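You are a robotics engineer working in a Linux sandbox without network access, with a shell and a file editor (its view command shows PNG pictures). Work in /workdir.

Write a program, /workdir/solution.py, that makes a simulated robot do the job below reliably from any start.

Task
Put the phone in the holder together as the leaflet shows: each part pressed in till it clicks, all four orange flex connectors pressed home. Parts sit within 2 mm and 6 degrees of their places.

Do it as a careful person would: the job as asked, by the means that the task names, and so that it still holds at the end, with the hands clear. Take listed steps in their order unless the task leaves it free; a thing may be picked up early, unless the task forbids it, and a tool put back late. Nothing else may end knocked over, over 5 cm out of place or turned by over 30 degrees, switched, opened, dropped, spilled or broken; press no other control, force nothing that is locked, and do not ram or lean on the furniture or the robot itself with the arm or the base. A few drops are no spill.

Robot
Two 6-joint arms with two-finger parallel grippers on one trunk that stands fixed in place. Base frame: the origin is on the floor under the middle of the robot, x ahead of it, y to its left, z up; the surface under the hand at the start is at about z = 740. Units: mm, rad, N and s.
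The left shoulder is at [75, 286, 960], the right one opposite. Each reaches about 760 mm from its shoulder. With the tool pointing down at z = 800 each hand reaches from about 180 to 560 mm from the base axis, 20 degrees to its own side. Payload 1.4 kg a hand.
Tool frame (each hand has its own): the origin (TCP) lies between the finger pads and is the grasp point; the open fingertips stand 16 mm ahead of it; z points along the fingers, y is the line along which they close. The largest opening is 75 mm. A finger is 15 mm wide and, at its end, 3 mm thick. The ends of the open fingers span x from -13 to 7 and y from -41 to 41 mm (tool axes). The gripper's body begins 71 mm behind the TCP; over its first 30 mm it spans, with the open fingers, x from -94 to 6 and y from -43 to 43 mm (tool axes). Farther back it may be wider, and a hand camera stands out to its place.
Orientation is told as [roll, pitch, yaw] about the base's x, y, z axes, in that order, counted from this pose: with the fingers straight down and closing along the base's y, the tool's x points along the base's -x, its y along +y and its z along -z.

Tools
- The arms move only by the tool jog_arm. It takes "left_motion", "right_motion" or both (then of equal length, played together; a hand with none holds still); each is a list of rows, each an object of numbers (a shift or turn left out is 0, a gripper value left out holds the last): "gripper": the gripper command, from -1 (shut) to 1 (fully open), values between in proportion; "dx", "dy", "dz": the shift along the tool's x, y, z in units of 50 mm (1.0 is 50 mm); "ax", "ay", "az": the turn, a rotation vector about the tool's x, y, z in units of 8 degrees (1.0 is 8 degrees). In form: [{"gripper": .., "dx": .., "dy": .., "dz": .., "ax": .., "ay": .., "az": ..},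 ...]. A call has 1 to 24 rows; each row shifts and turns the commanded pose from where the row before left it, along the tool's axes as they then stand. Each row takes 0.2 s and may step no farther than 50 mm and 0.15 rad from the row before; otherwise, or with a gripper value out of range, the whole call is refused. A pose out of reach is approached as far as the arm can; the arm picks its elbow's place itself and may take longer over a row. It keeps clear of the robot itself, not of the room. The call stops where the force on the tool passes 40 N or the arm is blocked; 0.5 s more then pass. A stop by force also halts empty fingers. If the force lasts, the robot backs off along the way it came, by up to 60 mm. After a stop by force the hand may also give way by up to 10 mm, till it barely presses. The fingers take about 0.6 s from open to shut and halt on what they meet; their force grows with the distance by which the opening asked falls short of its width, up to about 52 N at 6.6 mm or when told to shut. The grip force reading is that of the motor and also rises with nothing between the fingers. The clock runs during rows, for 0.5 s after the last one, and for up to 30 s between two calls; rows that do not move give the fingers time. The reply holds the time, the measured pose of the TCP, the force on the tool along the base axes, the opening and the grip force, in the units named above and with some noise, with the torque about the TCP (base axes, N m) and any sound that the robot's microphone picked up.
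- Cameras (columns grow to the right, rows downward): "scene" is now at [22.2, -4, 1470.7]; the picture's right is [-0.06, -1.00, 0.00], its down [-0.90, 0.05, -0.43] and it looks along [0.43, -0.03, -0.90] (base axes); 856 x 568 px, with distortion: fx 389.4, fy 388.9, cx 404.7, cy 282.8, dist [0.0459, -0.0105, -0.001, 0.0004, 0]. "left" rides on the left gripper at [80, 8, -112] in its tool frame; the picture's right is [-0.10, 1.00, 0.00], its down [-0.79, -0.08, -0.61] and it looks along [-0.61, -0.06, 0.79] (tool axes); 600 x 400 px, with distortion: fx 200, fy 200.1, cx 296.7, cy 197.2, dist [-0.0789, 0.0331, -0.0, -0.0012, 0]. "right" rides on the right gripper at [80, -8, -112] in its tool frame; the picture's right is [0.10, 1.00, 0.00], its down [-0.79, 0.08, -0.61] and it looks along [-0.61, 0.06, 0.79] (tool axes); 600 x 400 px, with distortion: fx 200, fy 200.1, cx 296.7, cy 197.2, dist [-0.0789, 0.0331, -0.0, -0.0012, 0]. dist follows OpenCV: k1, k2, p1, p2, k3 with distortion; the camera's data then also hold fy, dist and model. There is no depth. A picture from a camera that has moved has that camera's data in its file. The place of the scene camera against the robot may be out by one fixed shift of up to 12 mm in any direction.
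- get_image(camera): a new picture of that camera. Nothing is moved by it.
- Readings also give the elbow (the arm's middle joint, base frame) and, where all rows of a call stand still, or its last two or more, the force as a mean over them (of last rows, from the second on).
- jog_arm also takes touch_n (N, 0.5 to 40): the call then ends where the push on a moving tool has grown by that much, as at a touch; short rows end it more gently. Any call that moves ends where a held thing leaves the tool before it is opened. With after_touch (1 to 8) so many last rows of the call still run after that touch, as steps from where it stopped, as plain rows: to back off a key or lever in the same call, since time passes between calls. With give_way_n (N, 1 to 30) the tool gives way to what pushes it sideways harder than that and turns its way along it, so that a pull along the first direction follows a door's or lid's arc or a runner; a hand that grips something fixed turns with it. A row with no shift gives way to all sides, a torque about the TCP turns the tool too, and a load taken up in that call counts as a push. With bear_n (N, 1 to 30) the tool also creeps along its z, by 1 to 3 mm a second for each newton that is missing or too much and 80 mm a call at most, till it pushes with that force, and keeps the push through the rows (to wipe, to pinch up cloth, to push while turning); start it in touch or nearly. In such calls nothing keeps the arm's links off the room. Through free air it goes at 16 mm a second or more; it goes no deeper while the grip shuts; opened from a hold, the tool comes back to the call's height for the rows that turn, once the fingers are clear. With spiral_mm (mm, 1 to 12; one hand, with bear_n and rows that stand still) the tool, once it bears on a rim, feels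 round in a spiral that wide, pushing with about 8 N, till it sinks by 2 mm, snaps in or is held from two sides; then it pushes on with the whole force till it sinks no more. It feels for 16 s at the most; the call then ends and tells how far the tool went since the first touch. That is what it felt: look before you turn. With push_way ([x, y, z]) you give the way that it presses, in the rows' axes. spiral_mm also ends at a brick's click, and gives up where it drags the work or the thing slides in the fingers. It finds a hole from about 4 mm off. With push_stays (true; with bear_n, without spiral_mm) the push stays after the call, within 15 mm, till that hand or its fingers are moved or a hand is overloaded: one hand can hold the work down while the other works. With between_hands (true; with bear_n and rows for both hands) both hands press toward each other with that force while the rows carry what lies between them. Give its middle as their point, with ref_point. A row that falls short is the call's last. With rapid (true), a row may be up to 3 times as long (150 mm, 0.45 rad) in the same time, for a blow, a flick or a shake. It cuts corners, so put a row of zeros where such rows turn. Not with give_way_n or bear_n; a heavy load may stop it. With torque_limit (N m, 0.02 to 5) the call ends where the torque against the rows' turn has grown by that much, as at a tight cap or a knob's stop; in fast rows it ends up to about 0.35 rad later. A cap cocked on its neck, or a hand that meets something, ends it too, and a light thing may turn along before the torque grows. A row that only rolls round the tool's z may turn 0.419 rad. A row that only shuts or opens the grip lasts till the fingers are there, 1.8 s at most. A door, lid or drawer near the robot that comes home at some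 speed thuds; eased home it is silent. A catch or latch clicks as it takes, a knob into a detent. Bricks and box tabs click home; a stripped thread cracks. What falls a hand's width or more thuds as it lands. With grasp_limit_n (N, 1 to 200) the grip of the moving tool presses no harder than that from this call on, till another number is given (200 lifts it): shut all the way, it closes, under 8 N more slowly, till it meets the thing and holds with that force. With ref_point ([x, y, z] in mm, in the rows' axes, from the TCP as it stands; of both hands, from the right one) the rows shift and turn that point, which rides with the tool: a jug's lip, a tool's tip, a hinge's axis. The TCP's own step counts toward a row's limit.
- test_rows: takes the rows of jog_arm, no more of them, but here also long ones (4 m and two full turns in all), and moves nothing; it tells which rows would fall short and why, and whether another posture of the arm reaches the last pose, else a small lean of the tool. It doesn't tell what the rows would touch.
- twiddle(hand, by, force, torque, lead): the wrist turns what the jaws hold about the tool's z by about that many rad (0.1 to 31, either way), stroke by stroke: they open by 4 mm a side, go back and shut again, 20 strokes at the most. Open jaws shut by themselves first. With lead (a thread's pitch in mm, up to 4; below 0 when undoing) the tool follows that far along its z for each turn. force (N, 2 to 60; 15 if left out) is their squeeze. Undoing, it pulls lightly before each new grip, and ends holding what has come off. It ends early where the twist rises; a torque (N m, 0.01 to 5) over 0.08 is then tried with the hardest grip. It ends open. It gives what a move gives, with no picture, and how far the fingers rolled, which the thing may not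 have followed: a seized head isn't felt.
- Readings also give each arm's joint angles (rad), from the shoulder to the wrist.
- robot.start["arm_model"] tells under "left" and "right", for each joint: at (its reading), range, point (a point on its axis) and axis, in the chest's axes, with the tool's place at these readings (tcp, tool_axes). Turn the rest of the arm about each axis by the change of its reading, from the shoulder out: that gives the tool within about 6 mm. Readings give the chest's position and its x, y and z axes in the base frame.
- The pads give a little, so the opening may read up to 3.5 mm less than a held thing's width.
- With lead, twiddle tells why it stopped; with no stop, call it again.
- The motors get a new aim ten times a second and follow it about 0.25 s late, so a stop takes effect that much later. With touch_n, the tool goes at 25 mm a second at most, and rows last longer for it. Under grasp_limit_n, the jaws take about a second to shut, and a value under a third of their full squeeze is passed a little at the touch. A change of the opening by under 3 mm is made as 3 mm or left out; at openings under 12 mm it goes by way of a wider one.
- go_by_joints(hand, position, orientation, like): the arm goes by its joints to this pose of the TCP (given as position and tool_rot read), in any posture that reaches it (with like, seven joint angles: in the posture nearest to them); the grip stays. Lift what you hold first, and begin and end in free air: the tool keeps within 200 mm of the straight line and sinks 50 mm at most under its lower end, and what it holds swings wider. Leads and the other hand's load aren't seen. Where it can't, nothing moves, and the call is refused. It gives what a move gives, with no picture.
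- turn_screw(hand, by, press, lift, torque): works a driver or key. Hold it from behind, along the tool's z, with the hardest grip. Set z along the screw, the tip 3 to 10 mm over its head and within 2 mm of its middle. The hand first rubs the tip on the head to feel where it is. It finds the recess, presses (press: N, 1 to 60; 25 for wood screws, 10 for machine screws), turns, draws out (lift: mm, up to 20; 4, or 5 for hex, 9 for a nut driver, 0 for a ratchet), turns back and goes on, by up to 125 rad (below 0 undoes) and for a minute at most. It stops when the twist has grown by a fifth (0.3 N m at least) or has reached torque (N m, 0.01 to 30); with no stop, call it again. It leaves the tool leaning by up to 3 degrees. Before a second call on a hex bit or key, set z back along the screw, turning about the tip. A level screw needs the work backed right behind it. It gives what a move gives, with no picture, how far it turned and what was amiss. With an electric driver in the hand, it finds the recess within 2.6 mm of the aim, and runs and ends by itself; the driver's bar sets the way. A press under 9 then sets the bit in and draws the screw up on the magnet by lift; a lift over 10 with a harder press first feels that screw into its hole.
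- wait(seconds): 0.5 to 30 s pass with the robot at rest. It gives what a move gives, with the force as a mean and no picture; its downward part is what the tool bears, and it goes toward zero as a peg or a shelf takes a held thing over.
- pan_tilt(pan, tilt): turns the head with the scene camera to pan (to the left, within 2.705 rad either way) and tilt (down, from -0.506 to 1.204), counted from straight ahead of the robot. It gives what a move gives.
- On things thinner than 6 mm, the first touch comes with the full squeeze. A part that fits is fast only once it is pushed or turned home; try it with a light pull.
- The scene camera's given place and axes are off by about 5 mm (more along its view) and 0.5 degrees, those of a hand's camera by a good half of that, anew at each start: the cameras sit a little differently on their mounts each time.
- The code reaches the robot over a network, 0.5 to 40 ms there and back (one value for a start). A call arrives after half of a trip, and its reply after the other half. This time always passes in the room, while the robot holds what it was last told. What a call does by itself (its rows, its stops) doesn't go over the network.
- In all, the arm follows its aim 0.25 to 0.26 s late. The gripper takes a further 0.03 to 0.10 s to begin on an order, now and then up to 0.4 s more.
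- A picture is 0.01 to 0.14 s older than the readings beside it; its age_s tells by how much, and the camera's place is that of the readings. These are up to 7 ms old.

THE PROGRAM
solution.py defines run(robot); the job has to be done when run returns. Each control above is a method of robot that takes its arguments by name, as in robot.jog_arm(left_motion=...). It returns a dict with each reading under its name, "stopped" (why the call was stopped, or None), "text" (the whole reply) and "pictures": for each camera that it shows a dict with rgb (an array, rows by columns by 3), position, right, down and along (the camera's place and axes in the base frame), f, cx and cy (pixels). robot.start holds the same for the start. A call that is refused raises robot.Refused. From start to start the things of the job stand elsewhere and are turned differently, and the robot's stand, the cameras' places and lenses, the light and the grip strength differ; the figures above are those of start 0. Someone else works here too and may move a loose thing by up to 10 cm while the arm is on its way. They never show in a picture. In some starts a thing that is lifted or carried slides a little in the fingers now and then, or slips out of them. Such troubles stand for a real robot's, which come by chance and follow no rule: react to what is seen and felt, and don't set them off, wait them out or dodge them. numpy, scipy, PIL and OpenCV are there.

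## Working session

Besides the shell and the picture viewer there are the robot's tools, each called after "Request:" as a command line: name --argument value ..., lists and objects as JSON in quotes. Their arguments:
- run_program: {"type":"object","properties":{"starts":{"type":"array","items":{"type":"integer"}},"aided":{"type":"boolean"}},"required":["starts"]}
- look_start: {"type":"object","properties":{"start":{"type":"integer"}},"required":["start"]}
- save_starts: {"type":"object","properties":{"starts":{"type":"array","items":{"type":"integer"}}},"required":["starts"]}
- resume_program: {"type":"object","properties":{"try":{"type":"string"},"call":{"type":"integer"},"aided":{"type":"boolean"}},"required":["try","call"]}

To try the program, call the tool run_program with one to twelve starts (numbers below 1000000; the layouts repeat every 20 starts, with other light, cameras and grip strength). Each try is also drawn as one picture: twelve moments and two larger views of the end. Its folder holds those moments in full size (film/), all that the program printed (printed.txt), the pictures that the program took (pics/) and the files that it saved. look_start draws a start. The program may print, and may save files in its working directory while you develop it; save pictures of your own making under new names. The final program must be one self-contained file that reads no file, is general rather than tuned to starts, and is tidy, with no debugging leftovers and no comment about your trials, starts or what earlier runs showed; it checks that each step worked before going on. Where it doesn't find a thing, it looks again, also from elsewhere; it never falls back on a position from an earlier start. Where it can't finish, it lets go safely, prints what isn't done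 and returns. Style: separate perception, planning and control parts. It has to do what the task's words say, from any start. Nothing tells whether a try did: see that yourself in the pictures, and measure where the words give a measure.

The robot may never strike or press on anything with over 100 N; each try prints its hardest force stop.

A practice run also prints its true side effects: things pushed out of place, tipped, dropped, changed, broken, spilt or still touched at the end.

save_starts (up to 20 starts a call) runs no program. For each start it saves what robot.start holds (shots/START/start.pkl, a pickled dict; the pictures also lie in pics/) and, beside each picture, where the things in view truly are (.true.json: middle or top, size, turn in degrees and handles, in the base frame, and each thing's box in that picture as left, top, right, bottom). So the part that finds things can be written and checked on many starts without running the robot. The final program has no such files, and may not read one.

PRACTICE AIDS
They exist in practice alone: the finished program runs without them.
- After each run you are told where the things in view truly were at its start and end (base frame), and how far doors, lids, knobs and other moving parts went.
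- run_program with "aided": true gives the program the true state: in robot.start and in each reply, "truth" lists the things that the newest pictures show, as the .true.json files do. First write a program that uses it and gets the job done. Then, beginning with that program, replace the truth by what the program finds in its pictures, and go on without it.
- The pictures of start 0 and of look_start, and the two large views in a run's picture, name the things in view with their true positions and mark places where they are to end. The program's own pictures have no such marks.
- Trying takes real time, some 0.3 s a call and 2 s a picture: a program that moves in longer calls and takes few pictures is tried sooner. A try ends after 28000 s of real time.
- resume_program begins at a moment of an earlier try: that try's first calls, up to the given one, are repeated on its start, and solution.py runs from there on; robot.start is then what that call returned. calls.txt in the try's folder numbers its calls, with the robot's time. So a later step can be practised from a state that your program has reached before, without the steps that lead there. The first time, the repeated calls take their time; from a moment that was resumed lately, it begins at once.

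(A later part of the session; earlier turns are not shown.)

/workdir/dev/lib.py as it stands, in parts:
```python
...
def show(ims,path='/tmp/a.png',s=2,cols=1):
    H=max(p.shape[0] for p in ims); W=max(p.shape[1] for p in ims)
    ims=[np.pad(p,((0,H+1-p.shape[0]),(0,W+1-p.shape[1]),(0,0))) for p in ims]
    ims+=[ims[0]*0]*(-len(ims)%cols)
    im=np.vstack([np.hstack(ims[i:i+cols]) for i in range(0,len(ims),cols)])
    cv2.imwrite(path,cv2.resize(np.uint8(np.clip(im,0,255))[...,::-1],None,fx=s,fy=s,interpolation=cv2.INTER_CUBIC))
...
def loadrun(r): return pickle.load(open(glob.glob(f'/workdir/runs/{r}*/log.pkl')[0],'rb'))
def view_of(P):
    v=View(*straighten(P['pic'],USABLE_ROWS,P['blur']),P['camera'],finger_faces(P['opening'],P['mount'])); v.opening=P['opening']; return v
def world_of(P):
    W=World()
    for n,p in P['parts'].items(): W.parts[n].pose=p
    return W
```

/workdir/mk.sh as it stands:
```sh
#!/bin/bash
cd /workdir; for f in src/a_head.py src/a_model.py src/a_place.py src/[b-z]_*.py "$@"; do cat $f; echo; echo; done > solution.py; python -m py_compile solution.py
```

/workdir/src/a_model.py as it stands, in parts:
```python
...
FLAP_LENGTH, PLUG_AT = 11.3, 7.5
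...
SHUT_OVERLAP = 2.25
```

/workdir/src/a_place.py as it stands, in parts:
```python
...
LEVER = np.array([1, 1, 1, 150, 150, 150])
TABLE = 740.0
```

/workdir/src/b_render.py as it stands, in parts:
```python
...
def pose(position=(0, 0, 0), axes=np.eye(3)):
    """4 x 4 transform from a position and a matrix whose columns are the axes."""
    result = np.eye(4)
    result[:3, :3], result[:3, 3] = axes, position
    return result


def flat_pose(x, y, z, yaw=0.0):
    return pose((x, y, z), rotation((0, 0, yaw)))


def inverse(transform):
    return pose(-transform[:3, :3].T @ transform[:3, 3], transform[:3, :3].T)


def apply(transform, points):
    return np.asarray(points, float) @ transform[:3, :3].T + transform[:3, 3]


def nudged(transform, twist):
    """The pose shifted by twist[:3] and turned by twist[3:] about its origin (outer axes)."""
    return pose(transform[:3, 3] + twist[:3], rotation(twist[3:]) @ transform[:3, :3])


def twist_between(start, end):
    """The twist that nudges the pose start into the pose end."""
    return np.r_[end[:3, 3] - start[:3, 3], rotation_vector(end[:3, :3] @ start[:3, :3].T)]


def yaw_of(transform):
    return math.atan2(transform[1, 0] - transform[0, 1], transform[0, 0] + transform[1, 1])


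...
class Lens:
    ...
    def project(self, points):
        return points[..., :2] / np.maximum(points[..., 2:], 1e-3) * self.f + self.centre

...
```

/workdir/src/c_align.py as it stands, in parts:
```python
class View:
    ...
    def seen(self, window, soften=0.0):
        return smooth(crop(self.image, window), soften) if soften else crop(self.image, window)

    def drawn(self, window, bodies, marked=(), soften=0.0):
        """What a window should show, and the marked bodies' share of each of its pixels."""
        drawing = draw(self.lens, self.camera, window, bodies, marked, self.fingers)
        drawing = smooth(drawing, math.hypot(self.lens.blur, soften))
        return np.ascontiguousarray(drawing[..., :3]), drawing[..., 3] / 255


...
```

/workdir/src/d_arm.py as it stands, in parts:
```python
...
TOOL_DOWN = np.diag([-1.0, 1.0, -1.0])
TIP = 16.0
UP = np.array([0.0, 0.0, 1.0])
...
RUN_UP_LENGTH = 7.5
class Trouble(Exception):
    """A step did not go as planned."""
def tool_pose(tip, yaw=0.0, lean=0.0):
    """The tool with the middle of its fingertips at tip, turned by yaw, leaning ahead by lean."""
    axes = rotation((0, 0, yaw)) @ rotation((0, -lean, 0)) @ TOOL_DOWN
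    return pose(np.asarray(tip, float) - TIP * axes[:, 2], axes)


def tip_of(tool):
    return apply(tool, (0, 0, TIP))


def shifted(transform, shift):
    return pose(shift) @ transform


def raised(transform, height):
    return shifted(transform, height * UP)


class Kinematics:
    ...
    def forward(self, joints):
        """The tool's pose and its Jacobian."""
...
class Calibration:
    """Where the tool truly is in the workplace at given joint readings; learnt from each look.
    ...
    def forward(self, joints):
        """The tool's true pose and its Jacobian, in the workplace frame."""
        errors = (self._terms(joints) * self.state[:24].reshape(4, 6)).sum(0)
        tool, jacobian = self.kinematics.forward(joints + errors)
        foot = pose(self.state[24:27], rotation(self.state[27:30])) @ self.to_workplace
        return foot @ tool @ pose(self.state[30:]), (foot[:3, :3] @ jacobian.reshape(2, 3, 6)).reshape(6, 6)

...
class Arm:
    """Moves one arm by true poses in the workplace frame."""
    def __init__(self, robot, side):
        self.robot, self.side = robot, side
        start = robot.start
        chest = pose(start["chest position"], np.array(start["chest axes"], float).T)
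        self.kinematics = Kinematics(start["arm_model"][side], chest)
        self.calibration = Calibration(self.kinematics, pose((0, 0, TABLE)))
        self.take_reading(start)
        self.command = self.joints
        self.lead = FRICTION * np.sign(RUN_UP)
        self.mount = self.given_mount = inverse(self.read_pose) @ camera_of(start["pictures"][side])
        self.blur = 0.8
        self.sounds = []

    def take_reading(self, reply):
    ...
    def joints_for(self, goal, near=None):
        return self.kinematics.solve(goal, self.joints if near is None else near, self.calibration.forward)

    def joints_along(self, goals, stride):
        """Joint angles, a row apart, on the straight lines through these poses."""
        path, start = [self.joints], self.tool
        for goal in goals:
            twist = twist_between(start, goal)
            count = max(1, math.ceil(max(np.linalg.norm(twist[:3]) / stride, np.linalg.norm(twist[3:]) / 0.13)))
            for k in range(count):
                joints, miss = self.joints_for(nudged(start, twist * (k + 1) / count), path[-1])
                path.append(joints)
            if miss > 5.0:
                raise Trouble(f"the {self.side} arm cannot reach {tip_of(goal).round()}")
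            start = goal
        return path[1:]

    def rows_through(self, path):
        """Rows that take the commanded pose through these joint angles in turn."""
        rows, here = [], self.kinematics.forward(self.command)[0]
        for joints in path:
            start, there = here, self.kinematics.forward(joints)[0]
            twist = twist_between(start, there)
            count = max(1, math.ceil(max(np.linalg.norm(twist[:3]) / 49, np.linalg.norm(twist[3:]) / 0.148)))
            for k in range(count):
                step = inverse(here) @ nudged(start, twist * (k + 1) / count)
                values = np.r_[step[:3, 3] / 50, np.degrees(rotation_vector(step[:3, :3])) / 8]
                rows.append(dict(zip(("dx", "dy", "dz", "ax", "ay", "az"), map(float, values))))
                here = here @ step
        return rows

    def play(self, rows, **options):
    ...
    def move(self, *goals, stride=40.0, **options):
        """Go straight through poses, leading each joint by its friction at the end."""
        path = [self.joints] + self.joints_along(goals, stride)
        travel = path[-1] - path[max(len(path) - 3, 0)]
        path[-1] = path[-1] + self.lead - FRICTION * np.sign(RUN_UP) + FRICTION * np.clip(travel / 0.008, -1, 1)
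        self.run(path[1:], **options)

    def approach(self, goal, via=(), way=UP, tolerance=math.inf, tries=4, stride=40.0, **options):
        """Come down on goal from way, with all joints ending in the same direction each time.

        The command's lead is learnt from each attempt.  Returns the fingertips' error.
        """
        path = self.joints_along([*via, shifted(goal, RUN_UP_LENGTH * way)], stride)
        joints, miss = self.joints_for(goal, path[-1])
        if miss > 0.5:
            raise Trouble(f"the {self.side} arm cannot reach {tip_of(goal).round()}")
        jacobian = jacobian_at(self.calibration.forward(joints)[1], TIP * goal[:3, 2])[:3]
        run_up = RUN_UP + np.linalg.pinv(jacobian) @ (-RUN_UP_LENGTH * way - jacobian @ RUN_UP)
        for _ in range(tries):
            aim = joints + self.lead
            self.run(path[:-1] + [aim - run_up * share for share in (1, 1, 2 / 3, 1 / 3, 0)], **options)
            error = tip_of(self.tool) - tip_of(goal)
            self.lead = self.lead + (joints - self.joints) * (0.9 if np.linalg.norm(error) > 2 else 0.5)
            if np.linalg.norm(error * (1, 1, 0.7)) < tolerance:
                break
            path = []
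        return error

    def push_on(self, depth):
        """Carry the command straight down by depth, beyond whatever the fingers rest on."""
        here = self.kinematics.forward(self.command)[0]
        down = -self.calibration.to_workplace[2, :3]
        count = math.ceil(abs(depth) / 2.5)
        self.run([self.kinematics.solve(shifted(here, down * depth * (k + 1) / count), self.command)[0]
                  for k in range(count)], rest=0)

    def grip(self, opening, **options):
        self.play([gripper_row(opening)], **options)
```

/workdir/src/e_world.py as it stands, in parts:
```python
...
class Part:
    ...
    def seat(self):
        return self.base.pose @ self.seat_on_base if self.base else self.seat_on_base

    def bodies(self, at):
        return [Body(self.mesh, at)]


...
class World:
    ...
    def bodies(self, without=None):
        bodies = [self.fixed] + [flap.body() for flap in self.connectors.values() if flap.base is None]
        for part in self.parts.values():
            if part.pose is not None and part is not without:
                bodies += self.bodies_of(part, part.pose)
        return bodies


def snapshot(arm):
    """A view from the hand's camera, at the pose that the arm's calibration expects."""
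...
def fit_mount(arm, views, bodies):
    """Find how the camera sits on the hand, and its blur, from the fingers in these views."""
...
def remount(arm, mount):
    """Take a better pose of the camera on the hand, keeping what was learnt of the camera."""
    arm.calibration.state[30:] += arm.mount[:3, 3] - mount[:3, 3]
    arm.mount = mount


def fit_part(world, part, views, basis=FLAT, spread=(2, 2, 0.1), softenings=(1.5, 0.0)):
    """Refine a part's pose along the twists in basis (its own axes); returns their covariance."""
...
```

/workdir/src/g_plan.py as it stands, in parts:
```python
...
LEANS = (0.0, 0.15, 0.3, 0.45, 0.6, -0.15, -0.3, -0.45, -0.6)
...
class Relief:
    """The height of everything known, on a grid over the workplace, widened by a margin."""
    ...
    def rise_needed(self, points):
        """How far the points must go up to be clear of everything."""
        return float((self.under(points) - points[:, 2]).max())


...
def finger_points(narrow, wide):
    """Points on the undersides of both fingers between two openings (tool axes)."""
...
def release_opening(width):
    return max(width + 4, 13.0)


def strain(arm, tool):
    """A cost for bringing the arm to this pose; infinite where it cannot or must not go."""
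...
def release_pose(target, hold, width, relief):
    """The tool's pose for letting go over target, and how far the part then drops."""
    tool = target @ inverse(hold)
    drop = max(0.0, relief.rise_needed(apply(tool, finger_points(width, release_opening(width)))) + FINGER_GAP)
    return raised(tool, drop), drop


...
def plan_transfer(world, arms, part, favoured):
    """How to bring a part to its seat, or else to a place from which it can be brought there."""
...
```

```bash
cd /workdir; python - <<'E'
s=open('src/d_arm.py').read()
old=s[s.index('    def joints_along('):s.index('    def rows_through(')]
new='''    def joints_along(self, goals, stride):
        """Joint angles, a row apart: the way out if one is due, then straight through these poses."""
        path, self.due = [self.joints] + self.due, []
        start = self.calibration.forward(path[-1])[0]
        for goal in goals:
            twist = twist_between(start, goal)
            count = max(1, math.ceil(max(np.linalg.norm(twist[:3]) / stride, np.linalg.norm(twist[3:]) / 0.13)))
            for k in range(count):
                joints, miss = self.joints_for(nudged(start, twist * (k + 1) / count), path[-1])
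                path.append(joints)
            if miss > 5.0:
                raise Trouble(f"the {self.side} arm cannot reach {tip_of(goal).round()}")
            start = goal
        return path[1:]

'''
s=s.replace(old,new)
s=s.replace('''            error = tip_of(self.tool) - tip_of(goal)
''','''            self.way_out = [aim] + [joints - self.lead - run_up * share for share in (0.3, 1)]
            error = tip_of(self.tool) - tip_of(goal)
''').replace('''            path = []
        return error
''','''            path = self.way_out[1:] + [None]
        return error

    def leave(self):
        """Begin the next motion by going back the way that the last approach came."""
        self.due = self.way_out
''').replace("        self.sounds = []\n","        self.sounds, self.way_out, self.due = [], [], []\n")
s=s.replace("path = self.joints_along([*via, shifted(goal, RUN_UP_LENGTH * way)], stride)\n        joints, miss = self.joints_for(goal, path[-1])","*path, last = self.joints_along([*via, shifted(goal, RUN_UP_LENGTH * way)], stride)\n        joints, miss = self.joints_for(goal, last)").replace("self.run(path[:-1] + [aim","self.run(path + [aim").replace("self.way_out[1:] + [None]","self.way_out[1:]")
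open('src/d_arm.py','w').write(s)
s=open('src/g_plan.py').read()
s+='''

def pressing_pose(spot, yaw, lean):
    """The tool with the lowest part of its shut fingers on spot."""
    contact = 0.75 if lean == 0 else 5.5 if lean > 0 else -4.0
    return tool_pose(spot, yaw, lean) @ pose((-contact, 0, 0))


def plan_press(arms, spot, relief, favoured, yaws=(0.0, 1.57, -1.57)):
    """The arm and the pose with which to press on spot."""
    best = (math.inf, None, None)
    for arm, yaw, lean in itertools.product(arms, yaws, LEANS):
        tool = pressing_pose(spot, yaw, lean)
        cost = 2.5 * abs(lean) + 0.5 * (lean < 0) + 0.2 * abs(yaw)
        cost += 0.5 * np.linalg.norm(twist_between(arm.tool, tool)[3:]) if arm is favoured else 3.0
        cost += 3 * max(0.0, relief.rise_needed(apply(tool, finger_points(-SHUT_OVERLAP, -SHUT_OVERLAP))))
        if cost < best[0]:
            cost += strain(arm, tool)
            if cost < best[0]:
                best = (cost, arm, tool)
    if best[1] is None:
        raise Trouble(f"no hand can press at {np.round(spot)}")
    return best[1:]
'''
open('src/g_plan.py','w').write(s)
E
cat > src/h_job.py <<'E'
# ---------------------------------------------------------------------------
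# Control: the job
# ---------------------------------------------------------------------------

HOVER, CARRY = 14.0, 44.0
GRIP_FORCE = 15.0
PRESS_FORCES = (16.0, 24.0, 32.0)


class Job:
    def __init__(self, robot):
        self.robot, self.world = robot, World()
        self.arms = [Arm(robot, side) for side in ("left", "right")]
        self.active = None

    # -- getting about ------------------------------------------------------

    def park(self, arm):
        """Take a hand up and back to its own side."""
        side = 1 if arm.side == "left" else -1
        rest = arm.calibration.to_workplace @ tool_pose((240, 340 * side, TABLE + 190))
        arm.move(raised(arm.tool, max(0.0, 80 - tip_of(arm.tool)[2])), rest, rest=0)

    def use(self, arm):
        if self.active and self.active is not arm:
            self.park(self.active)
        self.active = arm

    def go(self, arm, goal, **options):
        """Approach a pose from wherever the hand is, crossing over at carrying height."""
        self.use(arm)
        here, via = arm.tool, []
        twist = twist_between(here, goal)
        if np.linalg.norm(twist[:2]) > 12 or np.linalg.norm(twist[3:]) > 0.25:
            start, end = (raised(p, max(0.0, CARRY - tip_of(p)[2])) for p in (here, raised(goal, RUN_UP_LENGTH)))
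            turns = [yaw_of(p @ pose(axes=TOOL_DOWN)) for p in (start, end)]
            via = [start, start, end, end]
            if abs(turns[0] - turns[1]) > 2.5:
                via.insert(2, tool_pose((tip_of(start) + tip_of(end)) / 2, np.mean(turns)))
            if tip_of(start)[2] > CARRY + 40:
                via.insert(-2, raised(end, 40))
        return arm.approach(goal, via, **options)

    def look(self, arm):
        return look(arm, self.world)

    # -- getting to know the hands --------------------------------------------

    def calibrate(self, arm):
        """Find a hand's camera on the hand, the hand in the workplace, and its fingertips' height."""
        self.use(arm)
        side = 1 if arm.side == "left" else -1
        arm.move(tool_pose((-70, 50 * side, 120), lean=0.1), rest=2, opening=75)
        view = snapshot(arm)
        fit_mount(arm, [view], [])
        look(arm, self.world, view)
        spot = np.array([-135.0, 30 * side, 0.0])
        arm.approach(tool_pose(spot + 55 * UP))
        views = [self.look(arm)]
        arm.grip(16)
        arm.play([{}])
        views.append(self.look(arm))
        fit_mount(arm, views, self.world.bodies())
        arm.grip(0, grasp_limit_n=GRIP_FORCE)
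        spot[0] = -100
        arm.approach(tool_pose(spot + 20 * UP))
        self.look(arm)
        arm.approach(tool_pose(spot + 2 * UP))
        arm.push_on(7)
        self.look(arm)
        error = apply(arm.tool, [(6, 0, TIP), (-4.5, 0, TIP)])[:, 2].min()
        self.note("touch", arm.side, error, arm.force, twist_between(arm.given_mount, arm.mount) * LEVER, arm.blur)
        sight = (0, 0, TIP) - arm.mount[:3, 3]
        remount(arm, shifted(arm.mount, -sight * error / sight[2]))
        arm.leave()

    # -- parts ------------------------------------------------------------------

    def fit_in(self, part):
        """Bring a part to its seat and press it home, starting over from wherever it gets to."""
        for _ in range(6):
            try:
                if part.pose is None:
                    self.search(part)
                if not self.on_seat(part):
                    self.transfer(part)
                if part.pose is not None and self.on_seat(part):
                    self.press_home(part)
                if part.done:
                    return
            except Trouble as trouble:
                self.note("trouble", part.name, trouble)

    def on_seat(self, part):
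        off = inverse(part.seat) @ part.pose
        return np.linalg.norm(off[:2, 3]) < 4

    def transfer(self, part):
        for _ in range(3):
            (arm, grasp, target, _), relief = plan_transfer(self.world, self.arms, part, self.active)
            hover = raised(part.pose @ inverse(grasp.hold), HOVER)
            self.go(arm, hover, opening=max(grasp.opening, 26))
            before = part.pose
            view = self.look(arm)
            self.inspect(part, view)
            self.note("found", part.name, twist_between(before, part.pose) * (1, 1, 1, 57, 57, 57))
            if np.linalg.norm(twist_between(before, part.pose) * (1, 1, 1, 20, 20, 20)) < 5:
                break
        start, part.pose = part.pose, part.pose
        if grasp.opening < 26:
            arm.grip(grasp.opening)
        error = arm.approach(start @ inverse(grasp.hold), tolerance=1.0, tries=3)
        hold = inverse(arm.tool) @ start
        hold[1, 3] = 0
        hold[:3, :3] = grasp.hold[:3, :3]
        arm.grip(0, grasp_limit_n=GRIP_FORCE)
        arm.play([{}])
        self.note("grip", arm.side, error, arm.opening, grasp.width, tip_of(inverse(hold)), tip_of(inverse(grasp.hold)))
        arm.leave()
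        if abs(arm.opening - grasp.width) > 2.5:
            arm.grip(grasp.opening)
            raise Trouble("missed")
        part.pose = None
        release, drop = release_pose(target, hold, grasp.width, relief)
        self.go(arm, raised(release, 8), stride=30)
        view = snapshot(arm)
        part.pose = arm.tool @ hold
        look(arm, self.world, view)
        part.pose = arm.tool @ hold
        self.note("carried", arm.opening, view.surprise * LEVER, drop)
        error = arm.approach(release, tolerance=0.6)
        part.pose = arm.tool @ hold
        self.note("release", error, arm.force, arm.sounds)
        arm.grip(release_opening(grasp.width))
        arm.leave()
        arm.approach(raised(release, HOVER))
        if grasp.width < 26:
            arm.grip(30)
        before = part.pose = flat_pose(*part.pose[:2, 3], target[2, 3], yaw_of(part.pose))
        fit_part(self.world, part, [self.look(arm)])
        self.note("put", twist_between(target, before) * (1, 1, 1, 57, 57, 57), twist_between(target, part.pose) * (1, 1, 1, 57, 57, 57), part.name)

    def inspect(self, part, view):
        fit_part(self.world, part, [view])

    def press(self, arm):
        """Press straight down with growing force till something snaps."""
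        arm.sounds.clear()
        depth = 0.0
        for force in PRESS_FORCES:
            while arm.force[2] < force - 2 and depth < 24 and not arm.sounds:
                step = float(np.clip((force - arm.force[2]) / 3, 1.5, 5))
                arm.push_on(step)
                depth += step
        self.note("pressed", depth, arm.force, arm.sounds)
        arm.leave()
        return bool(arm.sounds)

    def press_home(self, part):
        top = apply(part.pose, (0, 0, part.size[2] if part.flank > 1.5 else part.flank + 1.2))
        arm, tool = plan_press(self.arms, top, Relief(self.world.bodies(part)), self.active)
        self.use(arm)
        arm.grip(0)
        self.go(arm, raised(tool, 1.5), tolerance=1.2, tries=2)
        part.done = self.press(arm)
        arm.approach(raised(tool, HOVER))
        arm.grip(40)
        part.pose = flat_pose(*part.pose[:2, 3], part.seat[2, 3], yaw_of(part.pose))
        fit_part(self.world, part, [self.look(arm)])
        self.note("seated", twist_between(part.seat, part.pose) * (1, 1, 1, 57, 57, 57), part.name)
        part.done = True

    # -- connectors ---------------------------------------------------------------

    def plug_in(self, flap):
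        hinge = flap.hinge
        relief = Relief([self.world.fixed])
        arm, tool = plan_press(self.arms, apply(hinge, (0, PLUG_AT, 0)), relief, self.active, (0.0,))
        along = hinge[:3, 1]
        behind = shifted(tool, -along * (PLUG_AT + 11) + 5 * UP)
        self.use(arm)
        arm.grip(0)
        self.go(arm, raised(behind, HOVER))
        self.look(arm)
        arm.approach(behind, tolerance=1.0, tries=2)
        arm.move(shifted(behind, along * 11), stride=5)
        self.look(arm)
        arm.move(raised(tool, 3.5), stride=3)
        self.look(arm)
        self.note("swept", tip_of(arm.tool) - tip_of(tool), arm.force, flap.name)
        arm.way_out = [arm.command]
        self.press(arm)
        arm.move(raised(arm.tool, HOVER + 5), stride=8)
        arm.grip(40)
        flap.angle, flap.done = 0.0, True
        self.look(arm)
        self.note("plugged", flap.name)

    def assemble(self):
        connectors = list(self.world.connectors.values())
        for part in self.world.parts.values():
            if part.name == "pouch battery":
                for flap in connectors[:3]:
                    self.plug_in(flap)
            self.fit_in(part)
            if part.name == "pouch battery":
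                self.plug_in(connectors[3])
        self.park(self.active)
E
cat > dev/xbase.py <<'E'
import pickle
LOG=[]; PICS=[]
LAYOUTS=[(376,0),(526,100),(376,0),(376,100),(476,-50),(426,100),(376,150),(426,50),(376,100),(376,-50),(476,0),(476,100),(376,100),(476,50),(426,100),(476,50),(476,0),(426,50),(476,-50),(476,0)]
def f1(a,n=1):
    if isinstance(a,(np.ndarray,float,np.floating)): return str(np.round(np.asarray(a,float),n).tolist()).replace(', ',' ').replace('.0 ',' ').replace('-0 ','0 ')
    return str(a)
class Spy:
    """dev wrapper: records calls"""
    def __init__(s,r): s.r=r; s.start=r.start; s.Refused=r.Refused; s.truth={t['name']:t for t in r.start.get('truth',[])}; s.clock=0
    def __getattr__(s,n):
        def call(**kw):
            out=getattr(s.r,n)(**kw)
            for t in out.get('truth') or []: s.truth[t['name']]=t
            s.clock=out.get('clock',s.clock)
            LOG.append((n,kw,{k:v for k,v in out.items() if k!='pictures'}))
            if n=='get_image': s.pic=out['pictures'][kw['camera']]
            else:
                extra=[l for l in out['text'].split('\n') if not l.startswith(('clock','left_','right_','chest','head','truth','left joints','right joints','heard'))]
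                if extra: print('   >>',' | '.join(extra)[:300])
            return out
        return call
def truth_pose(robot,name,origin):
    t=robot.truth[name]; return flat_pose(t['centre'][0]-origin[0],t['centre'][1]-origin[1],t['foot_top_z'][0]-740+('cover' in name),math.radians(t['yaw']+90))
_look=look
def look(arm,world,view=None):
    v=_look(arm,world,view)
    PICS.append(dict(call=len(LOG),side=arm.side,pic=arm.robot.pic,camera=v.camera,mount=arm.mount,opening=v.opening,blur=arm.blur,joints=arm.joints,surprise=v.surprise,parts={n:p.pose for n,p in world.parts.items()},flaps={n:c.angle for n,c in world.connectors.items()},truth=dict(arm.robot.truth)))
    return v
def note(self,tag,*a):
    s=''
    if a and isinstance(a[-1],str) and a[-1] in self.robot.truth:
        t=self.robot.truth[a[-1]]; s=f"| T {t['centre'][0]-self.origin[0]:.0f} {t['centre'][1]-self.origin[1]:.0f} z{t.get('foot_top_z')} y{t.get('yaw',-90)+90} t{t.get('tilt')} {t.get('now','')}"
    print(f'{self.robot.clock:.0f} c{len(LOG)} p{len(PICS)}',tag,*map(f1,a),s)
Job.note=note
def aided_start(job):
    robot=job.robot
    for a in job.arms: job.park(a)
    robot.get_image(camera='scene'); c=robot.truth['phone frame']['centre']; O=job.origin=(c[0],c[1])
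    for a in job.arms: a.calibration=Calibration(a.kinematics,pose((*O,TABLE)))
    for n,p in job.world.parts.items():
        if n in robot.truth: p.pose=truth_pose(robot,n,O)
E
cat > dev/e11.py <<'E'
def search(self,part):
    self.park(self.active); self.robot.get_image(camera='scene'); part.pose=truth_pose(self.robot,part.name,self.origin)
def inspect(self,part,view):
    T=truth_pose(self.robot,part.name,self.origin)
    if np.linalg.norm(T[:3,3]-part.pose[:3,3])>3: part.pose=T; print('MOVED')
    fit_part(self.world,part,[view])
Job.search=search; Job.inspect=inspect
def run(robot):
    robot=Spy(robot)
    try:
        job=Job(robot); aided_start(job)
        for a in job.arms[::-1]: job.calibrate(a)
        job.assemble()
    finally:
        pickle.dump((LOG,PICS),open('log.pkl','wb'))
E
sed -i "s/^    W=World()$/    W=World()\n    for n,a in P.get('flaps',{}).items(): W.connectors[n].angle=a/" dev/lib.py
./mk.sh dev/xbase.py dev/e11.py
```

```text
(no output)
```

Request:
run_program --starts '[0,5]' --aided true

```text
start 0: the program crashed; ended at 4 s after 3 calls; force stops 0; side effects: none; picture: runs/013_start0/film.png
truly, at the start (base frame, mm): earpiece middle [257.0, 204.0, 745.0], turned -101.0 degrees; light sensor middle [261.0, 275.0, 752.0], turned -85.0 degrees; logic board middle [421.0, 174.0, 751.0], turned -96.0 degrees; copper shield middle [356.0, 181.0, 744.0], turned -82.0 degrees; tin shield middle [291.0, 254.0, 744.0], turned -88.0 degrees; main camera middle [327.0, 268.0, 745.0], turned -74.0 degrees; wide-angle camera middle [364.0, 225.0, 752.0], turned -95.0 degrees; port board middle [264.0, -165.0, 752.0], turned -79.0 degrees; brass shield middle [316.0, -283.0, 744.0], turned -73.0 degrees; vibration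 motor middle [264.0, -287.0, 752.0], turned -90.0 degrees; loudspeaker middle [355.0, -206.0, 745.0], turned -116.0 degrees; earphone jack middle [279.0, -236.0, 745.0], turned -69.0 degrees; pouch battery middle [418.0, -183.0, 752.0], turned -87.0 degrees; camera cover middle [423.0, 274.0, 750.0], turned -91.0 degrees; speaker cover middle [418.0, -287.0, 750.0], turned -94.0 degrees; port connector middle [376.0, -45.0, 766.0], turned to 120.0 degrees (shut 0.0, open 125.0)
truly, at the end (base frame, mm): earpiece middle [257.0, 204.0, 745.0], turned -101.0 degrees; light sensor middle [261.0, 275.0, 752.0], turned -85.0 degrees; logic board middle [421.0, 174.0, 751.0], turned -96.0 degrees; copper shield middle [356.0, 181.0, 744.0], turned -82.0 degrees; tin shield middle [291.0, 254.0, 744.0], turned -88.0 degrees; main camera middle [327.0, 268.0, 745.0], turned -74.0 degrees; port board middle [264.0, -165.0, 752.0], turned -79.0 degrees; brass shield middle [316.0, -283.0, 744.0], turned -73.0 degrees; vibration motor middle [264.0, -287.0, 752.0], turned -90.0 degrees; loudspeaker middle [355.0, -206.0, 745.0], turned -116.0 degrees; earphone jack middle [279.0, -236.0, 745.0], turned -69.0 degrees; pouch battery middle [418.0, -183.0, 752.0], turned -87.0 degrees; camera cover middle [423.0, 274.0, 750.0], turned -91.0 degrees; speaker cover middle [418.0, -287.0, 750.0], turned -94.0 degrees; round cell middle [258.0, -530.0, 752.0], turned -90.0 degrees; round cell middle [307.0, -530.0, 752.0], turned 90.0 degrees
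truly, parts that move: port connector turns from 0 (shut) to 125 (open) degrees: 120 at the start, 120 to 120 on the way, 120 at the end
Traceback (most recent call last):
  File "solution.py", line 1413, in run
    job=Job(robot); aided_start(job)
                    ~~~~~~~~~~~^^^^^
  File "solution.py", line 1397, in aided_start
    robot.get_image(camera='scene'); c=robot.truth['phone frame']['centre']; O=job.origin=(c[0],c[1])
                                       ~~~~~~~~~~~^^^^^^^^^^^^^^^
KeyError: 'phone frame'

start 5: the program ran to its end; ended at 740 s after 509 calls; force stops 0; side effects: none; picture: runs/013_start5/film.png
truly, at the start (base frame, mm): earpiece middle [350.0, 382.0, 745.0], turned -110.0 degrees; light sensor middle [311.0, 375.0, 752.0], turned -85.0 degrees; logic board middle [466.0, 265.0, 751.0], turned -95.0 degrees; copper shield middle [339.0, 285.0, 744.0], turned -101.0 degrees; tin shield middle [403.0, 258.0, 744.0], turned -82.0 degrees; main camera middle [397.0, 356.0, 745.0], turned -78.0 degrees; port board middle [313.0, -93.0, 745.0], turned -82.0 degrees; brass shield middle [372.0, -174.0, 744.0], turned -81.0 degrees; vibration motor middle [314.0, -187.0, 752.0], turned -90.0 degrees; loudspeaker middle [406.0, -87.0, 745.0], turned -106.0 degrees; earphone jack middle [358.0, -123.0, 745.0], turned -81.0 degrees; pouch battery middle [469.0, -89.0, 752.0], turned -92.0 degrees; camera cover middle [483.0, 371.0, 750.0], turned -83.0 degrees; speaker cover middle [468.0, -187.0, 750.0], turned -94.0 degrees; phone frame middle [426.0, 100.0, 757.0], turned -90.0 degrees; display connector middle [430.0, 128.0, 765.0], turned to 120.0 degrees (shut 0.0, open 125.0)
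truly, at the end (base frame, mm): logic board middle [426.0, 152.0, 758.0], turned -90.0 degrees; main camera middle [405.0, 162.0, 760.0], turned -90.0 degrees; wide-angle camera middle [404.0, 143.0, 760.0], turned -83.0 degrees; pouch battery middle [426.0, 92.0, 759.0], turned -90.0 degrees; camera cover middle [426.0, 157.0, 761.0], turned -91.0 degrees; speaker cover middle [416.0, 35.0, 763.0], turned -91.0 degrees; round cell middle [308.0, -430.0, 752.0], turned -90.0 degrees; round cell middle [358.0, -430.0, 752.0], turned 90.0 degrees; round cell middle [408.0, -430.0, 752.0], turned -90.0 degrees; round cell middle [308.0, -530.0, 752.0], turned 90.0 degrees; round cell middle [358.0, -530.0, 752.0], turned -90.0 degrees; round cell middle [408.0, -530.0, 752.0], turned 90.0 degrees; contact plate middle [488.0, -425.0, 752.0], turned -90.0 degrees; contact plate middle [488.0, -480.0, 752.0], turned -90.0 degrees; phone frame middle [426.0, 100.0, 757.0], turned -90.0 degrees; contact plate middle [488.0, -535.0, 752.0], turned -90.0 degrees
truly, parts that move: display connector turns from 0 (shut) to 125 (open) degrees: 120 at the start, -0 to 120 on the way, -0 at the end; fingerprint connector turns from 0 (shut) to 125 (open) degrees: 120 at the start, 120 to 120 on the way, 120 at the end; pouch battery connector turns from 0 (shut) to 125 (open) degrees: 95 at the start, 95 to 95 on the way, 95 at the end; port connector turns from 0 (shut) to 125 (open) degrees: 120 at the start, 37.1 to 120.1 on the way, 37.1 at the end
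.2] [0.1 -0.4 0 0 0 -0.4] loudspeaker | T -25 -65 z[758.0, 762.0] y0.0 t0 
504 c336 p61 pressed 10.6 [-5.6 -7.4 9.3] ['snap'] 
508 c339 p62 seated [0.2 -0.3 0 0 0 -0.5] loudspeaker | T -25 -65 z[757.0, 761.0] y0.0 t0 
519 c347 p65 swept [1.7 -4.1 3.6] [-6.2 -11.4 1.5] display connector | T 5 27 zNone y0 tNone 120.0
528 c358 p65 pressed 26.7 [-9.8 -6.2 26.3] [] 
531 c361 p66 plugged display connector | T 5 27 zNone y0 tNone 120.0
544 c370 p69 swept [1.9 -7.6 0.8] [3.9 5.8 0.3] fingerprint connector | T -10 28 zNone y0 tNone 120.0
552 c380 p69 pressed 26.3 [-9.1 -7.1 26.3] [] 
555 c383 p70 plugged fingerprint connector | T -10 28 zNone y0 tNone 120.0
568 c392 p73 swept [0.2 8.6 -0.2] [4.7 9.6 -3.8] port connector | T 0 -45 zNone y0 tNone 120.1
575 c400 p73 pressed 24.1 [-5.4 -0.7 21.1] [] 
577 c403 p74 plugged port connector | T 0 -45 zNone y0 tNone 120.1
582 c405 p75 found pouch battery [0.1 0 0 0 0 0.2] 
591 c410 p75 grip right [1.7 0.3 1.1] 57.2 58.0 [0 2.4 5.2] [0 2 4.1] 
595 c412 p76 carried 57.2 [-2.1 0 0.8 -0.3 -0.6 0.4] 0.0 
597 c413 p76 release [-0.2 -0.2 0.3] [-5.7 -7 0.9] [] 
601 c416 p77 put [-0.2 -0.2 0 0 0 -0.0] [0.1 -1.5 0 0 0 -0.1] pouch battery | T 0 -9 z[758.0, 763.0] y0.0 t0 
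614 c425 p77 pressed 18.0 [-4.4 -6.3 20.0] ['snap'] 
618 c428 p78 seated [0.1 -1.6 0 0 0 -1.0] pouch battery | T 0 -8 z[757.0, 762.0] y0.0 t0 
636 c438 p81 swept [1.2 -0.8 4.0] [4.6 -3.4 -1.7] battery connector 
643 c446 p81 pressed 25.2 [0.8 1.2 26.0] [] 
645 c449 p82 plugged battery connector 
652 c452 p83 found speaker cover [-3.2 0.2 0 0 0 -0.4] 
660 c457 p83 grip right [0.6 0.7 -0.4] 33.4 34.0 [3.4 0 -0.9] [2.8 0 -0.5] 
665 c459 p84 carried 33.4 [-0.1 0.7 0 -0.6 -0.4 0.2] 1.7 
673 c463 p84 release [0.2 0.3 -0.5] [7.1 5.3 4.3] ['snap'] 
677 c466 p85 put [0.2 0.2 0 0 0 0.2] [-2.7 -0.2 0 0 0 -1.1] speaker cover | T -10 -65 z[759.0, 768.0] y-2.0 t5 
690 c478 p85 pressed 24.6 [1.6 -2.2 23.5] [] 
693 c481 p86 seated [-1.5 -0.3 0 0 0 -1.0] speaker cover | T -10 -65 z[759.0, 766.0] y-1.0 t4 
700 c484 p87 found camera cover [-0.3 -0.2 0 0 0 0.1] 
705 c487 p87 grip left [0 0.1 1.3] 51.0 52.0 [2.8 0 0.8] [2.8 0 -0.5] 
709 c489 p88 carried 51.0 [0.2 -0.1 0.5 -0.4 -0.1 0.2] 0.0 
717 c493 p88 release [-1 -0.3 0.1] [-0.8 0.7 3.8] [] 
721 c496 p89 put [-1 -0.3 0 0 0 0.1] [-0.5 0.3 0 0 0 -1.0] camera cover | T 0 56 z[760.0, 766.0] y-1.0 t3 
734 c505 p89 pressed 15.1 [0.5 0.8 20.6] ['snap'] 
737 c508 p90 seated [-0.5 0.5 0 0 0 -0.7] camera cover | T 0 57 z[760.0, 762.0] y-1.0 t0
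```

```bash
cd /workdir; head -82 runs/013_start5/printed.txt | cut -c1-150
```

```text
19 c16 p5 touch right 1.1 [-4.2 -5.7 11.0] [2.3 0.7 -0.3 0.9 -1.1 0.9] 0.8 
36 c30 p10 touch left 1.4 [-0.8 3 16.0] [0.8 1 0.6 -0.1 -0.2 -0.2] 0.8 
41 c32 p11 found light sensor [0.3 0 0 0 0 -1.6] 
46 c36 p11 grip left [0.1 -0.5 0.6] 5.5 6.0 [1.2 0 1.2] [1.1 0 0.6] 
51 c38 p12 carried 5.6 [-0.4 -1.3 -0.9 0.5 0.4 0.3] 0.7 
55 c40 p12 release [-0.1 -0.3 0.1] [-0.9 1.8 3.4] [] 
60 c44 p13 put [-0.1 -0.3 0 0 0 -0.1] [0.2 0.2 0 0 0 -0.2] light sensor | T -19 76 z[758.0, 762.0] y0.0 t0 
67 c48 p13 pressed 4.2 [0.6 1 8.3] ['snap'] 
70 c51 p14 seated [0.1 0.2 0 0 0 -0.6] light sensor | T -19 76 z[757.0, 760.0] y0.0 t0 
76 c55 p15 found selfie camera [0.3 0.2 0 0 0 3.3] 
84 c60 p15 grip left [0.5 -0.2 0.3] 5.5 6.0 [1.5 0 0.5] [1.1 0 0.2] 
88 c62 p16 carried 5.5 [-0.8 -1 -0.7 -0.4 -0.4 0.3] 1.3 
92 c64 p16 release [-0.2 0.3 0.4] [0.6 1.5 0.8] ['snap'] 
96 c68 p17 put [-0.2 0.3 0 0 0 0.0] [-0.2 0.3 0 0 0 -0.6] selfie camera | T 0 76 z[758.0, 761.0] y1.0 t0 
103 c73 p17 pressed 9.8 [-3.1 1.5 13.6] ['snap'] 
106 c76 p18 seated [0 0.3 0 0 0 -1.5] selfie camera | T 0 76 z[757.0, 760.0] y1.0 t0 
110 c78 p19 found earpiece [0.3 -0.1 0 0 0 0.9] 
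115 c82 p19 grip left [-0.2 -0.2 0.8] 5.9 6.0 [-3.1 0 2.4] [-2.9 0 1.6] 
120 c84 p20 carried 5.9 [-1.1 -0.9 -0.3 -0.5 -0.3 -0.0] 0.3 
121 c85 p20 release [-0.4 0.1 0.4] [1.1 -1 2.6] ['snap'] 
126 c89 p21 put [-0.4 0.1 0 0 0 0.2] [0.5 0 0 0 0 -0.9] earpiece | T 21 76 z[758.0, 762.0] y0.0 t0 
135 c95 p21 pressed 10.0 [5 -0.7 13.8] ['snap'] 
138 c98 p22 seated [0.1 0.1 0 0 0 -0.7] earpiece | T 20 76 z[757.0, 760.0] y0.0 t0 
143 c100 p23 found logic board [-0.1 0.1 0 0 0 0.1] 
152 c105 p23 grip left [-1.4 0.8 -0.6] 57.5 58.0 [0 -0.4 -1.8] [0 -1.1 -1.2] 
156 c107 p24 carried 57.5 [-0.7 0.5 -1.5 -0.5 0.8 0.0] 3.2 
157 c108 p24 release [-0.1 -0.3 -0.1] [-2 2.2 3.2] ['snap'] 
161 c111 p25 put [-0.1 -0.3 0 0 0 -0.0] [-0.2 0.3 0 0 0 0.1] logic board | T 0 52 z[758.0, 760.0] y0.0 t0 
173 c119 p25 pressed 14.8 [0.3 -2.2 19.2] ['snap'] 
177 c122 p26 seated [-0.1 0.3 0 0 0 0.1] logic board | T 0 52 z[757.0, 759.0] y0.0 t0 
182 c124 p27 found tin shield [-0.1 -0.3 0 0 0 -0.4] 
189 c129 p27 grip left [-0.2 0.2 0.2] 15.3 16.0 [0.9 0 0.2] [1.1 0 -0.0] 
193 c131 p28 carried 15.3 [-0.5 -0.1 -0.1 -0.4 -0.4 0.2] 0.1 
196 c133 p28 release [-0.2 0.1 0.3] [-2 1.5 3.0] ['snap'] 
201 c137 p29 put [-0.2 0.1 0 0 0 -0.1] [0.2 0.4 0 0 0 0.8] tin shield | T 22 59 z[760.0, 762.0] y0.0 t0 
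209 c143 p29 pressed 10.1 [-2.3 2.3 11.6] ['snap'] 
213 c146 p30 seated [-0.4 0.1 0 0 0 0.2] tin shield | T 21 59 z[758.0, 761.0] y0.0 t0 
216 c148 p31 found copper shield [0.4 -0.3 0 0 0 -0.2] 
220 c151 p31 grip left [-0.4 0.4 0.1] 17.2 18.0 [0.6 0 0.1] [1.1 0 -0.0] 
224 c153 p32 carried 17.2 [0.1 0 -0.3 -0.1 0.4 0.0] 0.2 
233 c157 p32 release [0.6 0.7 -0.1] [-2.9 1.6 1.9] ['snap'] 
237 c161 p33 put [0.6 0.7 0 0 0 -0.0] [0 -0.4 0 0 0 0.1] copper shield | T 1 57 z[760.0, 762.0] y1.0 t0 
244 c166 p33 pressed 8.8 [-4.3 2.1 11.9] ['snap'] 
247 c169 p34 seated [0.2 -0.2 0 0 0 1.1] copper shield | T 1 58 z[758.0, 761.0] y1.0 t0 
254 c173 p35 found wide-angle camera [0.3 -0.5 0 0 0 -1.4] 
261 c178 p35 grip left [0.4 -0.1 0.6] 7.5 8.0 [2.7 0 1.5] [2.3 0 0.9] 
265 c180 p36 carried 7.5 [0.4 -0.1 0.2 -0.6 0.4 0.1] 0.0 
273 c184 p36 release [0.9 1.1 0.4] [0.7 0.1 2.3] ['snap'] 
278 c188 p37 put [0.9 1.1 0 0 0 0.4] [0 -0.1 0 0 0 3.8] wide-angle camera | T -22 43 z[760.0, 763.0] y7.0 t0 
286 c194 p37 pressed 9.5 [4.5 -0.2 14.0] ['snap'] 
290 c197 p38 seated [0.3 -0.3 0 0 0 6.1] wide-angle camera | T -22 43 z[758.0, 762.0] y7.0 t0 
294 c199 p39 found main camera [0 -0.4 0 0 0 0.6] 
298 c203 p39 grip left [-0.9 -0.3 0.4] 11.1 12.0 [0.2 0 1.6] [1.1 0 1.2] 
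303 c205 p40 carried 11.1 [1.1 0.3 0.5 -1 1.1 -0.2] 0.0 
307 c207 p40 release [0.3 0.2 -0.3] [-1.6 1.9 2.6] ['snap'] 
311 c211 p41 put [0.3 0.2 0 0 0 0.0] [-0.7 -0.2 0 0 0 0.2] main camera | T -21 62 z[760.0, 763.0] y0.0 t0 
319 c216 p41 pressed 7.6 [-0.2 0.7 10.0] ['snap'] 
322 c219 p42 seated [-0.3 -0.2 0 0 0 -0.0] main camera | T -21 62 z[758.0, 762.0] y0.0 t0 
327 c221 p43 found port board [-0.3 0.1 0 0 0 -0.3] 
335 c226 p43 grip left [-0.6 2.5 0.2] 25.2 26.0 [0 1.5 0.2] [0 -1.1 0.0] 
339 c228 p44 carried 25.2 [1 0 -0.3 -0.9 0.2 -0.2] 0.2 
347 c232 p44 release [-3.9 2.3 0.0] [1.7 -1 5.3] ['snap'] 
350 c235 p45 put [-3.9 2.3 0 0 0 0.1] [-4.2 1.4 0 0 0 0.6] port board | T -4 -64 z[759.0, 763.0] y0.0 t0 
350 c235 p45 trouble port board no way was found to grip the port board and bring it to its seat 
350 c235 p45 trouble port board no way was found to grip the port board and bring it to its seat 
350 c235 p45 trouble port board no way was found to grip the port board and bring it to its seat 
350 c235 p45 trouble port board no way was found to grip the port board and bring it to its seat 
350 c235 p45 trouble port board no way was found to grip the port board and bring it to its seat 
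358 c238 p46 found brass shield [-0.3 0.1 0 0 0 0.3] 
   >> stopped in row 1 (right hand): the held thing left the tool; the commanded pose is now the measured one
365 c242 p46 trouble brass shield the right arm stopped: stopped in row 1 (right hand): the held thing left the tool; the commanded pose is now the me
367 c244 p47 found brass shield [2.7 -0.3 0 0 0 1.3] 
376 c250 p47 grip right [-0.1 -0.4 -0.4] 8.1 9.0 [0.8 0 0.4] [1 0 0.9] 
381 c252 p48 carried 8.1 [0 0 0.1 -0.2 1 0.5] 2.0 
383 c253 p48 release [-0.2 -0.1 0.3] [2.4 1.8 3.9] [] 
387 c257 p49 put [-0.2 -0.1 0 0 0 0.0] [2 -0.1 0 0 0 3.1] brass shield | T -3 -64 z[761.0, 765.0] y2.0 t7 
396 c263 p49 pressed 10.7 [3.2 0.9 10.9] ['snap'] 
400 c266 p50 seated [0.9 -1.3 0 0 0 -1.5] brass shield | T -3 -66 z[759.0, 762.0] y-2.0 t5 
405 c268 p51 found vibration motor [0.5 1.2 0 0 0 0.4] 
410 c272 p51 grip right [0.2 0.2 -0.7] 9.6 9.8 [1.2 2.1 1.6] [1 1.8 2.4] 
415 c274 p52 carried 8.8 [-1.1 0 0.7 0.1 1 0.3] 1.5 
423 c278 p52 release [0.3 -0.2 0.0] [-0.4 -0.9 2.3] ['snap'] 
```

View /workdir/runs/013_start5/film.png

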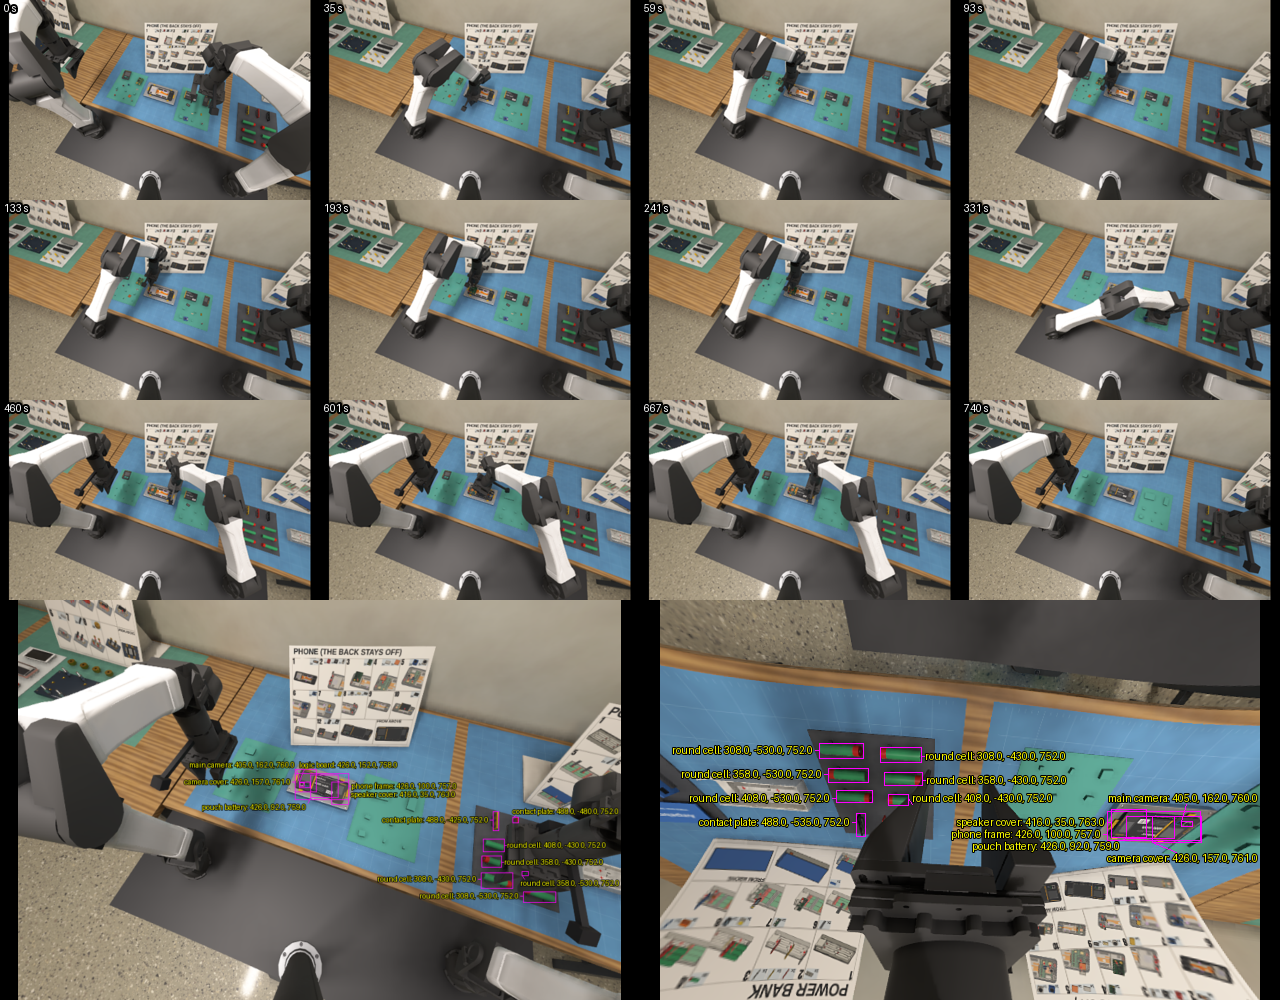

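```bash
cd /workdir; sed -n 82,100p runs/013_start5/printed.txt | cut -c1-150; cat > dev/s1.py <<'E'
from lib import *
LOG,PICS=loadrun(sys.argv[1]); ims=[]
idx=eval('np.r_['+sys.argv[2]+']'); h=int(sys.argv[3]) if len(sys.argv)>3 else 28; cols=int(sys.argv[4]) if len(sys.argv)>4 else 6
both=len(sys.argv)<=5
for i in idx:
    P=PICS[i]; v=view_of(P); W=world_of(P); c=int(v.lens.project(apply(inverse(P['mount']),(0,0,16)))[0]); win=(c-h,min(160,224-h)-h,c+h,min(160,224-h)+h)
    a=np.clip(v.seen(win),0,255); a=255*(a/255)**0.7
    ims.append(np.vstack([a,v.drawn(win,W.bodies())[0]]) if both else a)
show(ims,s=1500/cols/(2*h),cols=cols)
E
cd dev; python s1.py 013_start5 62:74 36 6
```

```text
423 c278 p52 release [0.3 -0.2 0.0] [-0.4 -0.9 2.3] ['snap'] 
427 c282 p53 put [0.3 -0.2 0 0 0 0.2] [0.7 -0.3 0 0 0 2.8] vibration motor | T 28 -58 z[758.0, 761.0] y-57.0 t0 
442 c295 p53 pressed 25.3 [-4.8 -4.4 28.3] [] 
445 c298 p54 seated [2 0.3 0 0 0 -55.1] vibration motor | T 28 -58 z[758.0, 761.0] y-53.0 t0 
449 c300 p55 found earphone jack [0 0.4 0 0 0 -0.8] 
454 c304 p55 grip right [0.4 -0.5 0.3] 11.1 12.0 [2.2 0 3.6] [1.9 0 3.3] 
459 c306 p56 carried 11.1 [-0.4 -0.7 0.6 0.3 0.7 0.4] 0.0 
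463 c308 p56 release [-0.2 0.1 0.1] [-4.8 -4.4 3.6] [] 
467 c312 p57 put [-0.2 0.1 0 0 0 0.1] [0 0 0 0 0 0.4] earphone jack | T 22 -72 z[758.0, 762.0] y0.0 t0 
472 c315 p57 pressed 4.4 [2.8 3.3 5.8] ['snap'] 
476 c318 p58 seated [0 0.3 0 0 0 -0.5] earphone jack | T 22 -72 z[757.0, 761.0] y0.0 t0 
479 c320 p59 found loudspeaker [0.4 0.2 0 0 0 0.5] 
483 c323 p59 grip right [0.4 0.4 0.2] 22.2 23.0 [1.2 0 2.3] [1 0 2.1] 
488 c325 p60 carried 22.2 [0.1 0.1 0.5 0.3 0.8 0.4] 0.5 
489 c326 p60 release [-0.2 0.2 -0.4] [-5.7 -4.3 1.5] ['snap'] 
495 c330 p61 put [-0.2 0.2 0 0 0 0.2] [0.1 -0.4 0 0 0 -0.4] loudspeaker | T -25 -65 z[758.0, 762.0] y0.0 t0 
504 c336 p61 pressed 10.6 [-5.6 -7.4 9.3] ['snap'] 
508 c339 p62 seated [0.2 -0.3 0 0 0 -0.5] loudspeaker | T -25 -65 z[757.0, 761.0] y0.0 t0 
519 c347 p65 swept [1.7 -4.1 3.6] [-6.2 -11.4 1.5] display connector | T 5 27 zNone y0 tNone 120.0
```

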